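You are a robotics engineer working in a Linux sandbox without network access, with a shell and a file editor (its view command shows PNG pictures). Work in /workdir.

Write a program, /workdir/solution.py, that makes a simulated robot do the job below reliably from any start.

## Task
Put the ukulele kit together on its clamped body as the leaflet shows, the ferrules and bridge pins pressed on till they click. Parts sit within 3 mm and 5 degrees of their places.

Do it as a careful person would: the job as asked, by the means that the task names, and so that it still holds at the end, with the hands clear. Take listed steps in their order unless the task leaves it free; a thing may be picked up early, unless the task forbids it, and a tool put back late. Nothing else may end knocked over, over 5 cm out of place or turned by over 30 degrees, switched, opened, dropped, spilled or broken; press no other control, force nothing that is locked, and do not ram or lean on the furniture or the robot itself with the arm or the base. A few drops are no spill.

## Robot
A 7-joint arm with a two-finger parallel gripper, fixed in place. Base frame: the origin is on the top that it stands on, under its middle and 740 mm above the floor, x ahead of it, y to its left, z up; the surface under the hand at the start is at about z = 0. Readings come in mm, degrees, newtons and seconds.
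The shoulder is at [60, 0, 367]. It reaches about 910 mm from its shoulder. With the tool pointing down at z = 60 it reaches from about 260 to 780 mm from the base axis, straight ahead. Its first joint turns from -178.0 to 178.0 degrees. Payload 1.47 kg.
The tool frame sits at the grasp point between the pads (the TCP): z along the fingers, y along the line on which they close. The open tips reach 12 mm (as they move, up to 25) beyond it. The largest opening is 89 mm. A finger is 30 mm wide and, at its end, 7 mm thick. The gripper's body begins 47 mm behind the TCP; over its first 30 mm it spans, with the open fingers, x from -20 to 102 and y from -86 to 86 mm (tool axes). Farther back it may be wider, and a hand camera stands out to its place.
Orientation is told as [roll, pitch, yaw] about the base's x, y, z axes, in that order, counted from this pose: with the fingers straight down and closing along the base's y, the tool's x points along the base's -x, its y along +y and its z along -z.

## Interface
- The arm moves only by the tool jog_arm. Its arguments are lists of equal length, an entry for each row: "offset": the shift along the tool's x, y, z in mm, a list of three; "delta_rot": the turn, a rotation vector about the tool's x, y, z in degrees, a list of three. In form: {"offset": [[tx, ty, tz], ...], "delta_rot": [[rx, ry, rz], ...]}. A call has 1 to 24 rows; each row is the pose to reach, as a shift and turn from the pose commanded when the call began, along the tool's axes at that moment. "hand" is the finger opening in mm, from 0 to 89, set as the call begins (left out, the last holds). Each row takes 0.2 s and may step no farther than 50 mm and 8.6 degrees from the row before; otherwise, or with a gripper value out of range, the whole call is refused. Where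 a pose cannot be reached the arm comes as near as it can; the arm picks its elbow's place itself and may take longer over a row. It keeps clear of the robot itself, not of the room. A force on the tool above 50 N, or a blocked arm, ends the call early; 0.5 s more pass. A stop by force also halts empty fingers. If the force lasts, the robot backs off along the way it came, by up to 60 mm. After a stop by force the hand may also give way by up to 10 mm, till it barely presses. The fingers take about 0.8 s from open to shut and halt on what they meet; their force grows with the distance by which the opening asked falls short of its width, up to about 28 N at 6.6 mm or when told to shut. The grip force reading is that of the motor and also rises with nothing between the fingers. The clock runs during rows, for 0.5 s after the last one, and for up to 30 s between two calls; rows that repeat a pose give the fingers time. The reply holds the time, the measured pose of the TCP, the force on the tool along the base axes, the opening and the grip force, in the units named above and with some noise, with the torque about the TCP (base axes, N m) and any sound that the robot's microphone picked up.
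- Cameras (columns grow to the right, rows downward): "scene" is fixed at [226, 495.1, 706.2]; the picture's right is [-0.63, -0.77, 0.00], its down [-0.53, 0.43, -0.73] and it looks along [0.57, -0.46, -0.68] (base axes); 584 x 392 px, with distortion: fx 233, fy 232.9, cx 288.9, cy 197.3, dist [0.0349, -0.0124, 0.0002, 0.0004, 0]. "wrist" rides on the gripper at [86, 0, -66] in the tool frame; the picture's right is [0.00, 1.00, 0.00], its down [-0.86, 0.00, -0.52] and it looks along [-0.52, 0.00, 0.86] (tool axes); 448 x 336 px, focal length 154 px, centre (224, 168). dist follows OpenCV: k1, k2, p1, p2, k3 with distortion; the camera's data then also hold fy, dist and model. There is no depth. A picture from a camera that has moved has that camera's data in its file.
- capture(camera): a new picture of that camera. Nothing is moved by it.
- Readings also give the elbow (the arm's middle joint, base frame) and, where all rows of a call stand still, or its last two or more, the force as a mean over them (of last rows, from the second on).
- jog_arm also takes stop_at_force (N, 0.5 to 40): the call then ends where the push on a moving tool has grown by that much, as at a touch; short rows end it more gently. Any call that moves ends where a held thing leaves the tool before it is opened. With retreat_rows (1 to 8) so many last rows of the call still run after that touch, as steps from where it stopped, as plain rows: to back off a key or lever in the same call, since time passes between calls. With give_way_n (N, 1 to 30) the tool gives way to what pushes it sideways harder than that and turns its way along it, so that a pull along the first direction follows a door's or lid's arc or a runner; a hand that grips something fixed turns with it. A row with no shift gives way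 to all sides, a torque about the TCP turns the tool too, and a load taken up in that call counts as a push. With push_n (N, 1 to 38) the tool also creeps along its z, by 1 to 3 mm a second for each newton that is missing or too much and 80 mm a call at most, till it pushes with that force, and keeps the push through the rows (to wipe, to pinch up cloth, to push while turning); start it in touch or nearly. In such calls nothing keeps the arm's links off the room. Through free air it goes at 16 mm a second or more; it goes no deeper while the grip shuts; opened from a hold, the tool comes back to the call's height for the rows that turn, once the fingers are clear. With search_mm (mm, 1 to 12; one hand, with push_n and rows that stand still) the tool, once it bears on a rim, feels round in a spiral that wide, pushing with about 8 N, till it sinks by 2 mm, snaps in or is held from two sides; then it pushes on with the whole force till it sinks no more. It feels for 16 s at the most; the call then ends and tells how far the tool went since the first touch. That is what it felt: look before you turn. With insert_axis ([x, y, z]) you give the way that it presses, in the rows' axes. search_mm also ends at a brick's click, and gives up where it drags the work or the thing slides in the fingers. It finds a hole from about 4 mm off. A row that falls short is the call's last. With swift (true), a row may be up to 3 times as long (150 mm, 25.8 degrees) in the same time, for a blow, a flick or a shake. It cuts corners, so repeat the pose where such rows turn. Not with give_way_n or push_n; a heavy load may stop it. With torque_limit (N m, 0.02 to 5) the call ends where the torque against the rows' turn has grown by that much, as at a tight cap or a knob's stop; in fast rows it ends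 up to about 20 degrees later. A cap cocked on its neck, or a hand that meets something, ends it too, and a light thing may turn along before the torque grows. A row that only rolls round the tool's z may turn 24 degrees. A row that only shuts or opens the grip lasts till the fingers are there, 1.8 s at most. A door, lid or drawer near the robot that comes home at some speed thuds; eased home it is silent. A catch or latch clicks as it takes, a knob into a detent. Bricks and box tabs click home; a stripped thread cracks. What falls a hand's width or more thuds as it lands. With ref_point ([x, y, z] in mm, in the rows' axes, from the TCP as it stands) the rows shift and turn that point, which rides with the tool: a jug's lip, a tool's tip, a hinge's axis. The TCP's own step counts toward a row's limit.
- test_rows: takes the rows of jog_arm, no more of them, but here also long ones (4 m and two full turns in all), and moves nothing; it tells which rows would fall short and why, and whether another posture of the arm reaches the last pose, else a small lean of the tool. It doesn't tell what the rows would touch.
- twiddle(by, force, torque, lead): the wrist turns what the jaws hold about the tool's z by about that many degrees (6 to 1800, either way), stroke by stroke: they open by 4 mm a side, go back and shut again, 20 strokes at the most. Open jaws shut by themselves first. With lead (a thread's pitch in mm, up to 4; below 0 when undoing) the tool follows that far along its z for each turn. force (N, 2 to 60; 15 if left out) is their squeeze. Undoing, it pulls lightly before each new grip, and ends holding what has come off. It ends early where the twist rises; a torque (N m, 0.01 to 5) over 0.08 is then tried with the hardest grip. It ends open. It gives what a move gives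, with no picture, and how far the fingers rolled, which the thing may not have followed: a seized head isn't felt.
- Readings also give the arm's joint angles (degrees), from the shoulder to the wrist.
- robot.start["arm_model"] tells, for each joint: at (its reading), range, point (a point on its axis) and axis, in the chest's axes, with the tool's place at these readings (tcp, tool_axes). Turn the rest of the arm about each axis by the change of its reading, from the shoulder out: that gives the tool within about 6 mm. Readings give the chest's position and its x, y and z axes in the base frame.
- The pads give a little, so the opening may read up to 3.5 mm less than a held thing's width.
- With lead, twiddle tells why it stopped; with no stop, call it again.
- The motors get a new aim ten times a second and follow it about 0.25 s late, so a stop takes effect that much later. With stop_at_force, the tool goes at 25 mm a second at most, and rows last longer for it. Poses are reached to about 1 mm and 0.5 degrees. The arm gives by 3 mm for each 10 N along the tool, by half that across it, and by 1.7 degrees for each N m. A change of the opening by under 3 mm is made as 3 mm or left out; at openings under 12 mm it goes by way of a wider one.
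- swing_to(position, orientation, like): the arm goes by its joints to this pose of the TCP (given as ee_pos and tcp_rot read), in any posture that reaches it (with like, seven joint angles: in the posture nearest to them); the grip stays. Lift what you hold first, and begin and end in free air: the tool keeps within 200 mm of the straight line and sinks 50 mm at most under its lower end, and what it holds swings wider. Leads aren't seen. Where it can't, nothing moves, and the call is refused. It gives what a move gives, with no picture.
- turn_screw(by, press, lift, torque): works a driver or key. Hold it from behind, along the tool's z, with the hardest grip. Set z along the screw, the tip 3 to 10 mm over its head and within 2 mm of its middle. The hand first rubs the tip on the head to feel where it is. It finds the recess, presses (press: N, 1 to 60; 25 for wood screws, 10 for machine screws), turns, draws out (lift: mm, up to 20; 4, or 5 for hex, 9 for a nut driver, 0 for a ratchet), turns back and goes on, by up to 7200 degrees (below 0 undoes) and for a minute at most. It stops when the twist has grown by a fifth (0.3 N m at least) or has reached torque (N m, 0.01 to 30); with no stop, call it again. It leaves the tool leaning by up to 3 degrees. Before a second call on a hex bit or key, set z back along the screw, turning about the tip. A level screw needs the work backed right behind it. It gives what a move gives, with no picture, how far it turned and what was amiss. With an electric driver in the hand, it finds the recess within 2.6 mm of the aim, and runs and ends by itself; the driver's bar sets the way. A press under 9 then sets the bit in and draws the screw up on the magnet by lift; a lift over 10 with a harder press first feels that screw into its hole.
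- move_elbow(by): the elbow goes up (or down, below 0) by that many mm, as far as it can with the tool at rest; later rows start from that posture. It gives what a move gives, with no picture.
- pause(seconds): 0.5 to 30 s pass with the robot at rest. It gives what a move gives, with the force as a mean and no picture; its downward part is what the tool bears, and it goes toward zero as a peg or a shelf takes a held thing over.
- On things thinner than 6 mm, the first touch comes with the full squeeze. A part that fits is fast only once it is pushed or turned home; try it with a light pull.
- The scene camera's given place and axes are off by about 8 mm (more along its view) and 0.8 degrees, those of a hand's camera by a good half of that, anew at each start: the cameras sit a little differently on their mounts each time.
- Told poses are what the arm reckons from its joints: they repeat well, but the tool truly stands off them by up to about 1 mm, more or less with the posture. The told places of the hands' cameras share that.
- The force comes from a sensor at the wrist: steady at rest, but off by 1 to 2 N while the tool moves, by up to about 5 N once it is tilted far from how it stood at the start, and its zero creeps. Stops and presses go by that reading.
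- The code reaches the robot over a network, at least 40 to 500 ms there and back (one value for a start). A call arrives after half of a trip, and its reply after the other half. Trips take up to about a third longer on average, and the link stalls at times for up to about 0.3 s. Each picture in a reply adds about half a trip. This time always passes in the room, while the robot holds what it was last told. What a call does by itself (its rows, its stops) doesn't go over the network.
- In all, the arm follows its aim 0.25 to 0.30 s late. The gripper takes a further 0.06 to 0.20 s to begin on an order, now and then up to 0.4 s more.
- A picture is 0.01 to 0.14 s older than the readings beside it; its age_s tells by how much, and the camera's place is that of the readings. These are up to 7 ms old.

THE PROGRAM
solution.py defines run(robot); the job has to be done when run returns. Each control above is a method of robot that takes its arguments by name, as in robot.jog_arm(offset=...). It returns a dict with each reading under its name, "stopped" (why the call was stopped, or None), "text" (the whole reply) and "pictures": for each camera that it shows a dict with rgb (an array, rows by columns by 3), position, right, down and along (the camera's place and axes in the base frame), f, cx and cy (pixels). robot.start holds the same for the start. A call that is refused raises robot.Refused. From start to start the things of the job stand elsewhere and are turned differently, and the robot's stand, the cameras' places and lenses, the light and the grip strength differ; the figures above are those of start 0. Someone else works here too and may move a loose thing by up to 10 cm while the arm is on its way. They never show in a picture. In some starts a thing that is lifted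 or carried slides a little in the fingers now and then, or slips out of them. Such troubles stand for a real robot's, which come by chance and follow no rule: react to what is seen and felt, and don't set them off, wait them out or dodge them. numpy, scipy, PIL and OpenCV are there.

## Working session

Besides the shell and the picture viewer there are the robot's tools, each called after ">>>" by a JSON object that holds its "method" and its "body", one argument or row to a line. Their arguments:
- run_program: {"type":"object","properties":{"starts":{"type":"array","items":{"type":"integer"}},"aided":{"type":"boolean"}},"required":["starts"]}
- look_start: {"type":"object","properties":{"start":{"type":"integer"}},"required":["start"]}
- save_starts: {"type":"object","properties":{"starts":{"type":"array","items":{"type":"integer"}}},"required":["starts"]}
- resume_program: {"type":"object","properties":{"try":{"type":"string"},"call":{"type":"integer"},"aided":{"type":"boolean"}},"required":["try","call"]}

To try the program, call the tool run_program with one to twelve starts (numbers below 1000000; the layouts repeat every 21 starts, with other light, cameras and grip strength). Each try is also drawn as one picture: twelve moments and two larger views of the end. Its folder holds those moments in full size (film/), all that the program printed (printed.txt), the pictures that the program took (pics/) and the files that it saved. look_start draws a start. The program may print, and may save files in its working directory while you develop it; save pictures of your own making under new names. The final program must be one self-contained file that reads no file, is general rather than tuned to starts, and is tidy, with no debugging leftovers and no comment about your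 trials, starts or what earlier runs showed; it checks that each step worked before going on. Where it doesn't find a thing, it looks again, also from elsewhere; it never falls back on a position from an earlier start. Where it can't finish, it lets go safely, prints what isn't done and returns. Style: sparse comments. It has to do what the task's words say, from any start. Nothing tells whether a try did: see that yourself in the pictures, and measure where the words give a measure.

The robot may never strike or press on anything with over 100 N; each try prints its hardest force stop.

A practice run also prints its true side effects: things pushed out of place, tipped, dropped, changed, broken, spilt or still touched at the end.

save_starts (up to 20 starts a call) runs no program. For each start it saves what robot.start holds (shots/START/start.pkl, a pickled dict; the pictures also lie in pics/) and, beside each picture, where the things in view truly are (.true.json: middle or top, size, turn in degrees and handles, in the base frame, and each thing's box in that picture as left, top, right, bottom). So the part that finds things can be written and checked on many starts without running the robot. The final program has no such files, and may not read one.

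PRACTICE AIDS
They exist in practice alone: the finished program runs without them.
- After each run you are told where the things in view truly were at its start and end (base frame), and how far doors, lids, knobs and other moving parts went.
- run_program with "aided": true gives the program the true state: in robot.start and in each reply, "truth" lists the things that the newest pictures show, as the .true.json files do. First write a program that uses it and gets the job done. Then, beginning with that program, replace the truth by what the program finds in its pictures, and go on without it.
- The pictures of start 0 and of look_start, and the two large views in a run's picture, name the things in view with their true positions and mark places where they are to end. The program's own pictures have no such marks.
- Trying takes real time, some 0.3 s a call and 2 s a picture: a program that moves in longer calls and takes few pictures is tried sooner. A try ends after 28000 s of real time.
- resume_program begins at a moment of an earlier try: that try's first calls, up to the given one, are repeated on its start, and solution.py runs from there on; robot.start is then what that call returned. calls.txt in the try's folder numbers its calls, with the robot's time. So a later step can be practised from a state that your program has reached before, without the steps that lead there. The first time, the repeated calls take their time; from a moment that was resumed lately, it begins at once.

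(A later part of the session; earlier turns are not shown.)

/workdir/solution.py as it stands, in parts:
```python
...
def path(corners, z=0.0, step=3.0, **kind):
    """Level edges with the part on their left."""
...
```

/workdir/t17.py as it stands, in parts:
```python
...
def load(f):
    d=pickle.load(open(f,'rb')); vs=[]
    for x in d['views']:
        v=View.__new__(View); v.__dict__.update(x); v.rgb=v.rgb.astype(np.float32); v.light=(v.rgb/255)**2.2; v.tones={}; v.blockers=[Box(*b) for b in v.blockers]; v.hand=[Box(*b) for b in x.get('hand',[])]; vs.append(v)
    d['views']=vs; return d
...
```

>>> {"method": "run_program", "body": {
  "starts": [125,133,134,135,136,138,141,143,144,147,149,158],
  "aided": false
}}

```text
start 125: the program ran to its end; ended at 1380 s after 859 calls; force stops 0; side effects: none; picture: runs/048_start125/film.png
truly, at the start (base frame, mm): ukulele neck middle [611.0, 72.0, 31.0], turned -130.0 degrees; fretboard middle [268.0, 135.0, 15.0], turned -171.0 degrees; bridge middle [402.0, 305.0, 5.0], turned -29.0 degrees; carved rosette middle [613.0, 238.0, 6.0], turned -129.0 degrees; bone nut middle [167.0, -346.0, 18.0], turned -43.0 degrees; bone saddle middle [195.0, -372.0, 19.0], turned -43.0 degrees; bridge pin middle [70.0, -228.0, 14.0], turned -133.0 degrees; brass ferrule middle [125.0, -280.0, 18.0], turned -133.0 degrees; bridge pin middle [42.0, -258.0, 14.0], turned -133.0 degrees; brass ferrule middle [98.0, -309.0, 18.0], turned -133.0 degrees; bridge pin middle [96.0, -253.0, 14.0], turned -133.0 degrees; brass ferrule middle [152.0, -305.0, 18.0], turned -133.0 degrees; bridge pin middle [69.0, -282.0, 14.0], turned -133.0 degrees; brass ferrule middle [124.0, -334.0, 18.0], turned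 -133.0 degrees; leaflet middle [512.0, -297.0, 133.0], turned -139.0 degrees; neck rest middle [610.0, 70.0, 14.0], turned -130.0 degrees
truly, at the end (base frame, mm): ukulele neck middle [452.0, 57.0, 51.0], turned -135.0 degrees; fretboard middle [401.0, 6.0, 69.0], turned -135.0 degrees; bridge middle [227.0, -169.0, 71.0], turned -135.0 degrees; carved rosette middle [303.0, -93.0, 65.0], turned -165.0 degrees; bone nut middle [477.0, 82.0, 71.0], turned -135.0 degrees; bone saddle middle [233.0, -163.0, 76.0], turned -135.0 degrees; bridge pin middle [217.0, -169.0, 76.0], turned 167.0 degrees; brass ferrule middle [552.0, 132.0, 64.0], turned -52.0 degrees; bridge pin middle [207.0, -159.0, 75.0], turned -90.0 degrees; brass ferrule middle [528.0, 156.0, 64.0], turned -38.0 degrees; bridge pin middle [237.0, -188.0, 76.0], turned -105.0 degrees; brass ferrule middle [522.0, 103.0, 64.0], turned -56.0 degrees; bridge pin middle [227.0, -178.0, 75.0], turned -91.0 degrees; brass ferrule middle [498.0, 127.0, 64.0], turned -55.0 degrees; neck rest middle [610.0, 70.0, 14.0], turned -130.0 degrees; fretboard rest middle [269.0, 135.0, 6.0], turned -171.0 degrees
The ukulele is put together.

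start 133: the program ran to its end; ended at 1338 s after 865 calls; force stops 0; side effects: none; picture: runs/048_start133/film.png
truly, at the start (base frame, mm): ukulele neck middle [411.0, 487.0, 31.0], turned -88.0 degrees; fretboard middle [96.0, 330.0, 15.0], turned -87.0 degrees; bridge middle [183.0, 613.0, 5.0], turned 3.0 degrees; carved rosette middle [265.0, 643.0, 6.0], turned -73.0 degrees; bone nut middle [374.0, -156.0, 18.0], turned -18.0 degrees; bone saddle middle [411.0, -167.0, 19.0], turned -18.0 degrees; brass ferrule middle [308.0, -113.0, 18.0], turned -108.0 degrees; brass ferrule middle [342.0, -124.0, 18.0], turned -108.0 degrees; leaflet middle [592.0, 198.0, 133.0], turned -92.0 degrees; neck rest middle [411.0, 484.0, 14.0], turned -88.0 degrees
truly, at the end (base frame, mm): ukulele neck middle [280.0, 361.0, 51.0], turned -90.0 degrees; fretboard middle [280.0, 289.0, 69.0], turned -90.0 degrees; bridge middle [280.0, 41.0, 71.0], turned -90.0 degrees; carved rosette middle [280.0, 148.0, 65.0], turned -120.0 degrees; bone nut middle [280.0, 397.0, 71.0], turned -90.0 degrees; brass ferrule middle [297.0, 485.0, 64.0], turned -15.0 degrees; brass ferrule middle [263.0, 485.0, 64.0], turned -15.0 degrees; brass ferrule middle [297.0, 443.0, 64.0], turned -17.0 degrees; brass ferrule middle [263.0, 443.0, 64.0], turned -8.0 degrees; neck rest middle [411.0, 484.0, 14.0], turned -88.0 degrees; fretboard rest middle [96.0, 331.0, 6.0], turned -87.0 degrees
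The ukulele is put together.

start 134: the program ran to its end; ended at 1513 s after 910 calls; force stops 0; side effects: none; picture: runs/048_start134/film.png
truly, at the start (base frame, mm): ukulele neck middle [395.0, 526.0, 31.0], turned -92.0 degrees; fretboard middle [127.0, 379.0, 15.0], turned -94.0 degrees; bridge middle [143.0, 561.0, 5.0], turned -30.0 degrees; carved rosette middle [230.0, 633.0, 6.0], turned -124.0 degrees; bone nut middle [454.0, -109.0, 18.0], turned -4.0 degrees; bone saddle middle [492.0, -111.0, 19.0], turned -4.0 degrees; bridge pin middle [304.0, -78.0, 14.0], turned -94.0 degrees; brass ferrule middle [380.0, -83.0, 18.0], turned -94.0 degrees; brass ferrule middle [377.0, -123.0, 18.0], turned -94.0 degrees; bridge pin middle [340.0, -80.0, 14.0], turned -94.0 degrees; brass ferrule middle [415.0, -86.0, 18.0], turned -94.0 degrees; bridge pin middle [337.0, -120.0, 14.0], turned -94.0 degrees; brass ferrule middle [413.0, -126.0, 18.0], turned -94.0 degrees; leaflet middle [595.0, 332.0, 133.0], turned -95.0 degrees; neck rest middle [395.0, 523.0, 14.0], turned -92.0 degrees
truly, at the end (base frame, mm): ukulele neck middle [280.0, 362.0, 51.0], turned -90.0 degrees; fretboard middle [280.0, 289.0, 69.0], turned -90.0 degrees; bridge middle [279.0, 41.0, 71.0], turned -90.0 degrees; carved rosette middle [280.0, 148.0, 65.0], turned -151.0 degrees; bone nut middle [281.0, 397.0, 71.0], turned -91.0 degrees; bone saddle middle [279.0, 48.0, 76.0], turned -90.0 degrees; brass ferrule middle [298.0, 485.0, 64.0], turned 6.0 degrees; brass ferrule middle [264.0, 485.0, 64.0], turned 10.0 degrees; brass ferrule middle [298.0, 443.0, 64.0], turned -16.0 degrees; brass ferrule middle [264.0, 443.0, 64.0], turned -15.0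 degrees; fretboard rest middle [127.0, 380.0, 6.0], turned -94.0 degrees; neck rest middle [395.0, 523.0, 14.0], turned -92.0 degrees; leaflet middle [595.0, 332.0, 133.0], turned -95.0 degrees
The ukulele is put together.

start 135: the program ran to its end; ended at 1541 s after 959 calls; force stops 0; side effects: none; picture: runs/048_start135/film.png
truly, at the start (base frame, mm): ukulele neck middle [569.0, 48.0, 31.0], turned -135.0 degrees; fretboard middle [325.0, 136.0, 15.0], turned -144.0 degrees; bridge middle [485.0, 310.0, 5.0], turned -62.0 degrees; carved rosette middle [632.0, 271.0, 6.0], turned -136.0 degrees; bone nut middle [225.0, -363.0, 18.0], turned -14.0 degrees; bone saddle middle [262.0, -372.0, 19.0], turned -14.0 degrees; brass ferrule middle [156.0, -325.0, 18.0], turned -104.0 degrees; brass ferrule middle [146.0, -364.0, 18.0], turned -104.0 degrees; brass ferrule middle [191.0, -334.0, 18.0], turned -104.0 degrees; brass ferrule middle [181.0, -373.0, 18.0], turned -104.0 degrees; leaflet middle [617.0, -222.0, 133.0], turned -139.0 degrees; neck rest middle [567.0, 46.0, 14.0], turned -135.0 degrees
truly, at the end (base frame, mm): ukulele neck middle [453.0, 57.0, 51.0], turned -135.0 degrees; fretboard middle [402.0, 5.0, 69.0], turned -135.0 degrees; bridge middle [227.0, -169.0, 71.0], turned -135.0 degrees; carved rosette middle [303.0, -93.0, 65.0], turned 165.0 degrees; bone nut middle [479.0, 81.0, 71.0], turned -136.0 degrees; bone saddle middle [233.0, -164.0, 76.0], turned -135.0 degrees; brass ferrule middle [553.0, 132.0, 64.0], turned 4.0 degrees; brass ferrule middle [529.0, 156.0, 64.0], turned -8.0 degrees; brass ferrule middle [523.0, 102.0, 64.0], turned -26.0 degrees; brass ferrule middle [499.0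, 126.0, 64.0], turned -15.0 degrees; neck rest middle [567.0, 46.0, 14.0], turned -135.0 degrees; fretboard rest middle [326.0, 137.0, 6.0], turned -144.0 degrees; leaflet middle [617.0, -222.0, 133.0], turned -139.0 degrees
The ukulele is put together.

start 136: the program ran to its end; ended at 1349 s after 931 calls; force stops 0; side effects: none; picture: runs/048_start136/film.png
truly, at the start (base frame, mm): ukulele neck middle [622.0, 98.0, 31.0], turned -135.0 degrees; fretboard middle [233.0, 97.0, 15.0], turned -141.0 degrees; bridge middle [456.0, 290.0, 5.0], turned -54.0 degrees; carved rosette middle [551.0, 276.0, 6.0], turned -163.0 degrees; bone nut middle [197.0, -370.0, 18.0], turned -41.0 degrees; bone saddle middle [225.0, -395.0, 19.0], turned -41.0 degrees; brass ferrule middle [153.0, -304.0, 18.0], turned -131.0 degrees; brass ferrule middle [127.0, -334.0, 18.0], turned -131.0 degrees; brass ferrule middle [180.0, -328.0, 18.0], turned -131.0 degrees; brass ferrule middle [154.0, -358.0, 18.0], turned -131.0 degrees; leaflet middle [620.0, -173.0, 133.0], turned -137.0 degrees; parts holder middle [153.0, -331.0, 8.0], turned -131.0 degrees
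truly, at the end (base frame, mm): ukulele neck middle [452.0, 57.0, 51.0], turned -135.0 degrees; fretboard middle [401.0, 6.0, 69.0], turned -135.0 degrees; bridge middle [226.0, -169.0, 71.0], turned -135.0 degrees; carved rosette middle [303.0, -94.0, 65.0], turned 135.0 degrees; bone nut middle [478.0, 82.0, 71.0], turned -135.0 degrees; bone saddle middle [232.0, -164.0, 76.0], turned -135.0 degrees; brass ferrule middle [552.0, 132.0, 64.0], turned -52.0 degrees; brass ferrule middle [528.0, 156.0, 64.0], turned -37.0 degrees; brass ferrule middle [522.0, 103.0, 64.0], turned -45.0 degrees; brass ferrule middle [498.0, 127.0, 64.0], turned -53.0 degrees; neck rest middle [620.0, 96.0, 14.0], turned -135.0 degrees; fretboard rest middle [235.0, 98.0, 6.0], turned -141.0 degrees; leaflet middle [620.0, -173.0, 133.0], turned -137.0 degrees
The ukulele is put together.

start 138: the program ran to its end; ended at 1769 s after 1143 calls; force stops 0; side effects: none; picture: runs/048_start138/film.png
truly, at the start (base frame, mm): ukulele neck middle [588.0, 42.0, 31.0], turned -136.0 degrees; fretboard middle [345.0, 166.0, 15.0], turned -149.0 degrees; bridge middle [482.0, 333.0, 5.0], turned -31.0 degrees; carved rosette middle [531.0, 241.0, 6.0], turned -156.0 degrees; bone nut middle [124.0, -335.0, 18.0], turned -35.0 degrees; bone saddle middle [155.0, -356.0, 19.0], turned -35.0 degrees; bridge pin middle [10.0, -232.0, 14.0], turned -125.0 degrees; brass ferrule middle [73.0, -275.0, 18.0], turned -125.0 degrees; bridge pin middle [-13.0, -265.0, 14.0], turned -125.0 degrees; brass ferrule middle [50.0, -308.0, 18.0], turned -125.0 degrees; bridge pin middle [40.0, -252.0, 14.0], turned -125.0 degrees; brass ferrule middle [102.0, -295.0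, 18.0], turned -125.0 degrees; bridge pin middle [17.0, -285.0, 14.0], turned -125.0 degrees; brass ferrule middle [79.0, -328.0, 18.0], turned -125.0 degrees; leaflet middle [657.0, -181.0, 133.0], turned -129.0 degrees; neck rest middle [586.0, 40.0, 14.0], turned -136.0 degrees
truly, at the end (base frame, mm): ukulele neck middle [453.0, 56.0, 51.0], turned -135.0 degrees; fretboard middle [402.0, 6.0, 69.0], turned -135.0 degrees; bridge middle [227.0, -169.0, 71.0], turned -135.0 degrees; carved rosette middle [302.0, -94.0, 65.0], turned 165.0 degrees; bone nut middle [478.0, 82.0, 71.0], turned -135.0 degrees; bone saddle middle [232.0, -164.0, 76.0], turned -135.0 degrees; bridge pin middle [217.0, -169.0, 75.0], turned -165.0 degrees; brass ferrule middle [552.0, 132.0, 64.0], turned -15.0 degrees; bridge pin middle [207.0, -159.0, 76.0], turned -61.0 degrees; brass ferrule middle [528.0, 156.0, 64.0], turned -14.0 degrees; bridge pin middle [237.0, -189.0, 75.0], turned -105.0 degrees; brass ferrule middle [523.0, 102.0, 64.0], turned -31.0 degrees; bridge pin middle [227.0, -179.0, 76.0], turned -75.0 degrees; brass ferrule middle [499.0, 126.0, 64.0], turned -22.0 degrees; neck rest middle [586.0, 40.0, 14.0], turned -136.0 degrees; fretboard rest middle [346.0, 166.0, 6.0], turned -149.0 degrees
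The ukulele is put together.

start 141: the program ran to its end; ended at 1265 s after 915 calls; force stops 0; side effects: none; picture: runs/048_start141/film.png
truly, at the start (base frame, mm): ukulele neck middle [652.0, 115.0, 31.0], turned -134.0 degrees; fretboard middle [360.0, 163.0, 15.0], turned -101.0 degrees; bridge middle [505.0, 273.0, 5.0], turned -72.0 degrees; carved rosette middle [577.0, 235.0, 6.0], turned -132.0 degrees; bone nut middle [220.0, -361.0, 18.0], turned -37.0 degrees; bone saddle middle [251.0, -384.0, 19.0], turned -37.0 degrees; brass ferrule middle [172.0, -299.0, 18.0], turned -127.0 degrees; brass ferrule middle [200.0, -321.0, 18.0], turned -127.0 degrees; brass ferrule middle [176.0, -353.0, 18.0], turned -127.0 degrees; leaflet middle [566.0, -248.0, 133.0], turned -133.0 degrees; parts holder middle [174.0, -326.0, 8.0], turned -127.0 degrees
truly, at the end (base frame, mm): ukulele neck middle [452.0, 57.0, 51.0], turned -135.0 degrees; fretboard middle [401.0, 6.0, 69.0], turned -135.0 degrees; bridge middle [227.0, -169.0, 71.0], turned -135.0 degrees; carved rosette middle [303.0, -93.0, 65.0], turned -165.0 degrees; bone nut middle [477.0, 82.0, 71.0], turned -135.0 degrees; bone saddle middle [232.0, -164.0, 76.0], turned -135.0 degrees; brass ferrule middle [551.0, 133.0, 64.0], turned -49.0 degrees; brass ferrule middle [527.0, 157.0, 64.0], turned -29.0 degrees; brass ferrule middle [522.0, 103.0, 64.0], turned -38.0 degrees; brass ferrule middle [498.0, 127.0, 64.0], turned -51.0 degrees; fretboard rest middle [360.0, 164.0, 6.0], turned -101.0 degrees; neck rest middle [650.0, 113.0, 14.0], turned -134.0 degrees; leaflet middle [566.0, -248.0, 133.0], turned -133.0 degrees
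The ukulele is put together.

start 143: the program ran to its end; ended at 1566 s after 853 calls; force stops 0; side effects: none; picture: runs/048_start143/film.png
truly, at the start (base frame, mm): ukulele neck middle [561.0, 24.0, 31.0], turned -128.0 degrees; fretboard middle [333.0, 76.0, 15.0], turned -137.0 degrees; bridge middle [318.0, 214.0, 5.0], turned -40.0 degrees; carved rosette middle [440.0, 200.0, 6.0], turned -157.0 degrees; bone nut middle [105.0, -429.0, 18.0], turned -53.0 degrees; bone saddle middle [128.0, -459.0, 19.0], turned -53.0 degrees; brass ferrule middle [75.0, -356.0, 18.0], turned -143.0 degrees; brass ferrule middle [43.0, -380.0, 18.0], turned -143.0 degrees; brass ferrule middle [97.0, -385.0, 18.0], turned -143.0 degrees; brass ferrule middle [65.0, -409.0, 18.0], turned -143.0 degrees; leaflet middle [497.0, -335.0, 133.0], turned -130.0 degrees; neck rest middle [559.0, 22.0, 14.0], turned -128.0 degrees
truly, at the end (base frame, mm): ukulele neck middle [381.0, -14.0, 51.0], turned -135.0 degrees; fretboard middle [331.0, -65.0, 69.0], turned -135.0 degrees; bridge middle [156.0, -239.0, 71.0], turned -135.0 degrees; carved rosette middle [232.0, -164.0, 65.0], turned 135.0 degrees; bone nut middle [406.0, 12.0, 71.0], turned -135.0 degrees; bone saddle middle [162.0, -235.0, 76.0], turned -135.0 degrees; brass ferrule middle [481.0, 62.0, 64.0], turned -53.0 degrees; brass ferrule middle [456.0, 86.0, 64.0], turned -63.0 degrees; brass ferrule middle [451.0, 32.0, 64.0], turned -52.0 degrees; brass ferrule middle [427.0, 56.0, 64.0], turned -44.0 degrees; neck rest middle [559.0, 22.0, 14.0], turned -128.0 degrees; fretboard rest middle [334.0, 77.0, 6.0], turned -137.0 degrees; leaflet middle [497.0, -335.0, 133.0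], turned -130.0 degrees
The ukulele is put together.

start 144: the program ran to its end; ended at 1509 s after 946 calls; force stops 0; side effects: none; picture: runs/048_start144/film.png
truly, at the start (base frame, mm): ukulele neck middle [654.0, 97.0, 31.0], turned -132.0 degrees; fretboard middle [306.0, 157.0, 15.0], turned -146.0 degrees; bridge middle [443.0, 266.0, 5.0], turned -39.0 degrees; carved rosette middle [613.0, 278.0, 6.0], turned -144.0 degrees; bone nut middle [131.0, -388.0, 18.0], turned -70.0 degrees; bone saddle middle [144.0, -424.0, 19.0], turned -70.0 degrees; brass ferrule middle [125.0, -309.0, 18.0], turned -160.0 degrees; brass ferrule middle [87.0, -323.0, 18.0], turned -160.0 degrees; brass ferrule middle [137.0, -343.0, 18.0], turned -160.0 degrees; brass ferrule middle [99.0, -357.0, 18.0], turned -160.0 degrees; parts holder middle [112.0, -333.0, 8.0], turned -160.0 degrees; leaflet middle [589.0, -241.0, 133.0], turned -141.0 degrees
truly, at the end (base frame, mm): ukulele neck middle [453.0, 57.0, 51.0], turned -135.0 degrees; fretboard middle [402.0, 6.0, 69.0], turned -135.0 degrees; bridge middle [226.0, -169.0, 71.0], turned -135.0 degrees; carved rosette middle [302.0, -93.0, 65.0], turned 164.0 degrees; bone nut middle [479.0, 83.0, 71.0], turned -135.0 degrees; bone saddle middle [231.0, -163.0, 76.0], turned -135.0 degrees; brass ferrule middle [552.0, 133.0, 64.0], turned -64.0 degrees; brass ferrule middle [528.0, 157.0, 64.0], turned -53.0 degrees; brass ferrule middle [523.0, 103.0, 64.0], turned -82.0 degrees; brass ferrule middle [499.0, 127.0, 64.0], turned -64.0 degrees; neck rest middle [652.0, 95.0, 14.0], turned -132.0 degrees; fretboard rest middle [308.0, 158.0, 6.0], turned -146.0 degrees; leaflet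 middle [589.0, -241.0, 133.0], turned -141.0 degrees
The ukulele is put together.

start 147: the program ran to its end; ended at 1379 s after 894 calls; force stops 0; side effects: none; picture: runs/048_start147/film.png
truly, at the start (base frame, mm): ukulele neck middle [593.0, 31.0, 31.0], turned -135.0 degrees; fretboard middle [272.0, 150.0, 15.0], turned -111.0 degrees; bridge middle [432.0, 358.0, 5.0], turned -69.0 degrees; carved rosette middle [611.0, 213.0, 6.0], turned -114.0 degrees; bone nut middle [224.0, -408.0, 18.0], turned -59.0 degrees; bone saddle middle [244.0, -441.0, 19.0], turned -59.0 degrees; brass ferrule middle [202.0, -333.0, 18.0], turned -149.0 degrees; brass ferrule middle [168.0, -354.0, 18.0], turned -149.0 degrees; brass ferrule middle [220.0, -364.0, 18.0], turned -149.0 degrees; brass ferrule middle [186.0, -385.0, 18.0], turned -149.0 degrees; leaflet middle [582.0, -235.0, 133.0], turned -130.0 degrees; neck rest middle [591.0, 30.0, 14.0], turned -135.0 degrees; fretboard rest middle [273.0, 151.0, 6.0], turned -111.0 degrees
truly, at the end (base frame, mm): ukulele neck middle [453.0, 58.0, 51.0], turned -135.0 degrees; fretboard middle [402.0, 7.0, 69.0], turned -135.0 degrees; bridge middle [227.0, -169.0, 71.0], turned -135.0 degrees; carved rosette middle [303.0, -93.0, 65.0], turned -135.0 degrees; bone nut middle [478.0, 84.0, 71.0], turned -135.0 degrees; bone saddle middle [233.0, -164.0, 76.0], turned -135.0 degrees; brass ferrule middle [552.0, 134.0, 64.0], turned -60.0 degrees; brass ferrule middle [528.0, 158.0, 64.0], turned -60.0 degrees; brass ferrule middle [523.0, 104.0, 64.0], turned -64.0 degrees; brass ferrule middle [499.0, 128.0, 64.0], turned -52.0 degrees; neck rest middle [591.0, 30.0, 14.0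], turned -135.0 degrees; leaflet middle [582.0, -235.0, 133.0], turned -130.0 degrees; fretboard rest middle [273.0, 151.0, 6.0], turned -111.0 degrees
The ukulele is put together.

start 149: the program ran to its end; ended at 1493 s after 847 calls; force stops 0; side effects: none; picture: runs/048_start149/film.png
truly, at the start (base frame, mm): ukulele neck middle [398.0, 499.0, 31.0], turned -89.0 degrees; fretboard middle [105.0, 344.0, 15.0], turned -72.0 degrees; bridge middle [112.0, 544.0, 5.0], turned 1.0 degrees; carved rosette middle [184.0, 528.0, 6.0], turned -69.0 degrees; bone nut middle [421.0, -79.0, 18.0], turned 14.0 degrees; bone saddle middle [458.0, -70.0, 19.0], turned 14.0 degrees; brass ferrule middle [342.0, -78.0, 18.0], turned -76.0 degrees; brass ferrule middle [352.0, -116.0, 18.0], turned -76.0 degrees; brass ferrule middle [377.0, -69.0, 18.0], turned -76.0 degrees; brass ferrule middle [387.0, -108.0, 18.0], turned -76.0 degrees; neck rest middle [398.0, 496.0, 14.0], turned -89.0 degrees
truly, at the end (base frame, mm): ukulele neck middle [280.0, 360.0, 51.0], turned -90.0 degrees; fretboard middle [280.0, 288.0, 69.0], turned -90.0 degrees; bridge middle [280.0, 41.0, 71.0], turned -90.0 degrees; carved rosette middle [280.0, 148.0, 65.0], turned -120.0 degrees; bone nut middle [279.0, 395.0, 71.0], turned -90.0 degrees; bone saddle middle [280.0, 48.0, 76.0], turned -90.0 degrees; brass ferrule middle [296.0, 484.0, 64.0], turned -11.0 degrees; brass ferrule middle [262.0, 483.0, 64.0], turned 15.0 degrees; brass ferrule middle [297.0, 442.0, 64.0], turned 7.0 degrees; brass ferrule middle [263.0, 441.0, 64.0], turned -7.0 degrees; neck rest middle [398.0, 496.0, 14.0], turned -90.0 degrees; fretboard rest middle [104.0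, 345.0, 6.0], turned -72.0 degrees; leaflet middle [585.0, 309.0, 133.0], turned -94.0 degrees
The ukulele is put together.

start 158: the program ran to its end; ended at 1794 s after 1032 calls; force stops 0; side effects: none; picture: runs/048_start158/film.png
truly, at the start (base frame, mm): ukulele neck middle [465.0, -474.0, 31.0], turned 133.0 degrees; fretboard middle [531.0, -153.0, 15.0], turned 128.0 degrees; bridge middle [688.0, -286.0, 5.0], turned -99.0 degrees; carved rosette middle [727.0, -451.0, 6.0], turned 117.0 degrees; bone nut middle [180.0, 68.0, 18.0], turned -137.0 degrees; bone saddle middle [152.0, 42.0, 19.0], turned -137.0 degrees; bridge pin middle [304.0, 157.0, 14.0], turned 133.0 degrees; brass ferrule middle [249.0, 105.0, 18.0], turned 133.0 degrees; bridge pin middle [277.0, 186.0, 14.0], turned 133.0 degrees; brass ferrule middle [222.0, 134.0, 18.0], turned 133.0 degrees; bridge pin middle [278.0, 132.0, 14.0], turned 133.0 degrees; brass ferrule middle [223.0, 80.0, 18.0], turned 133.0 degrees; bridge pin middle [251.0, 161.0, 14.0], turned 133.0 degrees; brass ferrule middle [195.0, 109.0, 18.0], turned 133.0 degrees; leaflet middle [200.0, -485.0, 133.0], turned 138.0 degrees; neck rest middle [463.0, -472.0, 14.0], turned 133.0 degrees
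truly, at the end (base frame, mm): ukulele neck middle [482.0, -311.0, 51.0], turned 135.0 degrees; fretboard middle [430.0, -260.0, 69.0], turned 136.0 degrees; bridge middle [255.0, -86.0, 71.0], turned 135.0 degrees; carved rosette middle [331.0, -161.0, 65.0], turned -15.0 degrees; bone nut middle [508.0, -335.0, 71.0], turned -44.0 degrees; bone saddle middle [261.0, -91.0, 76.0], turned 135.0 degrees; brass ferrule middle [558.0, -410.0, 64.0], turned 60.0 degrees; bridge pin middle [265.0, -66.0, 75.0], turned 75.0 degrees; brass ferrule middle [581.0, -386.0, 64.0], turned 62.0 degrees; brass ferrule middle [528.0, -380.0, 64.0], turned 65.0 degrees; brass ferrule middle [552.0, -356.0, 64.0], turned 69.0 degrees; neck rest middle [464.0, -472.0, 14.0], turned 133.0 degrees; leaflet middle [200.0, -485.0, 133.0], turned 138.0 degrees; fretboard rest middle [532.0, -154.0, 6.0], turned 128.0 degrees
The ukulele is put together.
```

```bash
cd /workdir && cp solution.py final_candidate_2.py && cmp solution.py runs/048_start125/solution.py && cat > t22.py <<'E'
import cv2, numpy as np, os, glob, json
B={125:(227,-169),133:(280,41),134:(279,41),135:(227,-169),136:(226,-169),138:(227,-169),141:(227,-169),143:(156,-239),144:(226,-169),147:(227,-169),149:(280,41),158:(255,-86)}
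ims=[]
for s,(x,y) in B.items():
    d=f'runs/048_start{s}/pics/'
    fs=sorted([int(os.path.basename(f).split('_')[0]) for f in glob.glob(d+'*_wrist.png')])[-4:]
    got=[]
    for f in fs:
        c=json.load(open(d+f'{f:03d}_wrist.json')); p=np.array([x,y,78.])-c['position']
        z=p@c['along']; u=c['cx']+c['f']*(p@c['right'])/z; v=c['cy']+c['f']*(p@c['down'])/z
        if z>0 and 50<u<400 and 45<v<190: got.append((z,f,int(u),int(v)))
    for z,f,u,v in (sorted(got)*2)[:2]:
        im=cv2.imread(d+f'{f:03d}_wrist.png')[v-45:v+45,u-45:u+45]; im=cv2.resize(im,(300,300),interpolation=cv2.INTER_CUBIC); cv2.putText(im,f'{s}/{f}',(5,20),0,0.7,(255,0,0),2); ims.append(im)
while len(ims)%6: ims.append(ims[0]*0)
cv2.imwrite('v/a.png',np.vstack([np.hstack(ims[i:i+6]) for i in range(0,len(ims),6)]))
E
python3 t22.py
```

```text
(no output)
```

View /workdir/v/a.png

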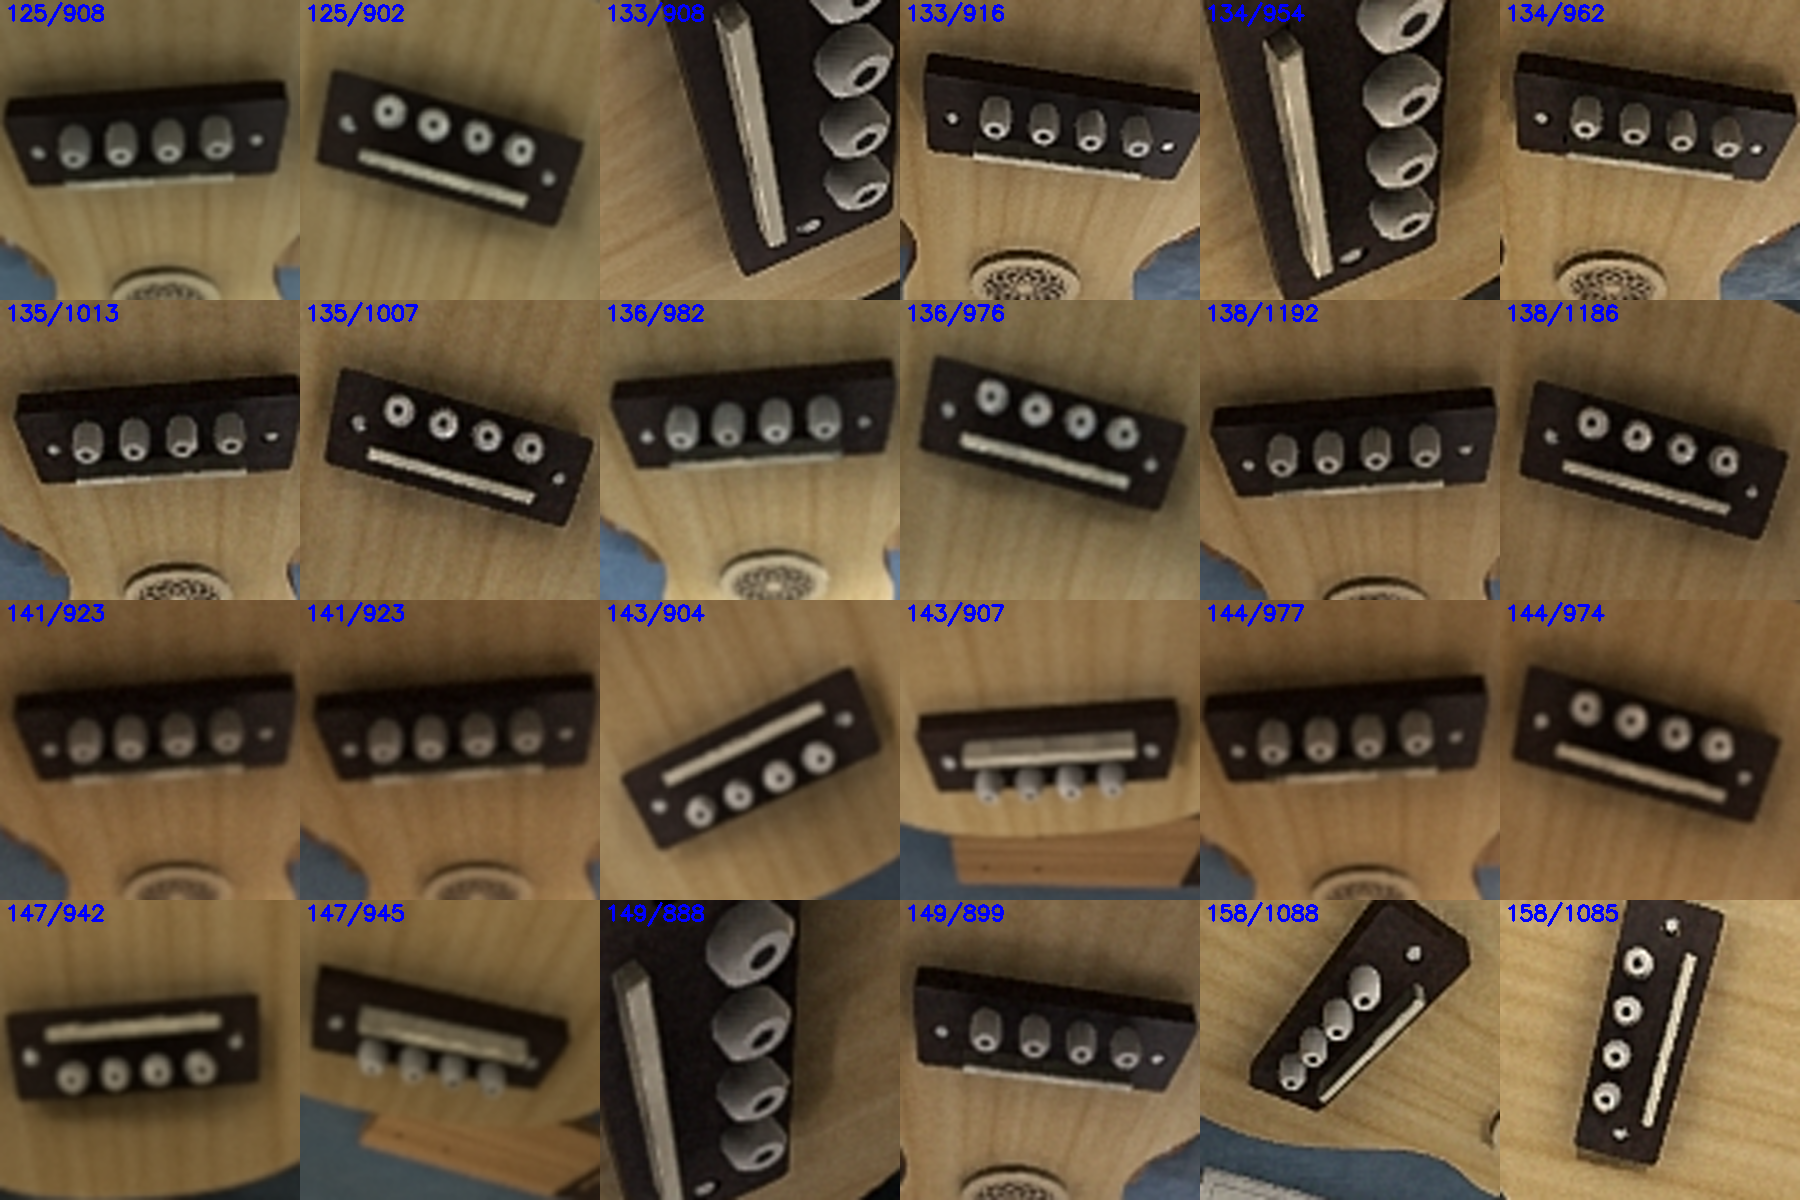

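```bash
cd /workdir && python3 - <<'E'
import glob,os,json,numpy as np
for s in [125,133,134,135,136,138,141,143,144,147,149,158]:
    d=f'runs/048_start{s}/'
    calls=[l.split() for l in open(d+'calls.txt')]
    caps=[(int(c[0]),float(c[1])) for c in calls if c[3]=='capture']
    # long gaps after a capture mark a search computation
    gaps=[(int(c[0]),round(float(n[1])-float(c[1]))) for c,n in zip(calls,calls[1:]) if c[3]=='capture' and n[3]=='test_rows' and float(n[1])-float(c[1])>3]
    print(s,len(caps),gaps)
for s in range(112,124):
    d=f'runs/045_start{s}/'
    calls=[l.split() for l in open(d+'calls.txt')]
    print(s,sum(c[3]=='capture' for c in calls), open(d+'printed.txt').read().replace('\n','; ')[:150])
E
```

```text
125 91 []
133 91 []
134 109 [(131, 6), (235, 6)]
135 91 []
136 95 []
138 143 [(91, 25), (121, 28), (151, 27), (181, 30), (200, 28), (784, 21), (814, 17)]
141 95 []
143 92 []
144 98 []
147 92 []
149 94 []
158 114 [(599, 18)]
112 106 ferrule 1 - it slipped out of the fingers; ferrule 4 - it slipped out of the fingers; The ukulele is put together.; 
113 92 The ukulele is put together.; 
114 91 The ukulele is put together.; 
115 90 The ukulele is put together.; 
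116 101 The ukulele is put together.; 
117 91 The ukulele is put together.; 
118 103 fretboard - the hand met something on its way; fretboard - the fretboard is not where it was; The ukulele is put together.; 
119 114 bridge - it slipped out of the fingers; The ukulele is put together.; 
120 91 The ukulele is put together.; 
121 93 The ukulele is put together.; 
122 101 neck - it slipped out of the fingers; The ukulele is put together.; 
123 139 ferrule 4 - it slipped out of the fingers; rosette - it slipped out of the fingers; rosette - it slipped out of the fingers; The ukulele is put togeth
```

```bash
cd /workdir && cat > t23.py <<'E'
import cv2, numpy as np, os, glob, sys
def sheet(items, out, w=224, n=8):
    ims=[]
    for s,idx in items:
        d=f'runs/048_start{s}/pics/'
        fs=sorted([int(os.path.basename(f).split('_')[0]) for f in glob.glob(d+'*_wrist.png')])
        for k in idx:
            if k<len(fs):
                im=cv2.resize(cv2.imread(d+f'{fs[k]:03d}_wrist.png'),(w,w*3//4),interpolation=cv2.INTER_AREA); cv2.putText(im,f'{s}:{k}',(3,14),0,0.5,(0,255,255),2); ims.append(im)
        while len(ims)%n: ims.append(ims[0]*0)
    cv2.imwrite(out,np.vstack([np.hstack(ims[i:i+n]) for i in range(0,len(ims),n)]))
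sheet([(138,range(10,58)),(138,range(84,116))],'v/a.png')
sheet([(134,range(16,56)),(158,range(48,88))],'v/b.png')
E
python3 t23.py
```

```text
(no output)
```

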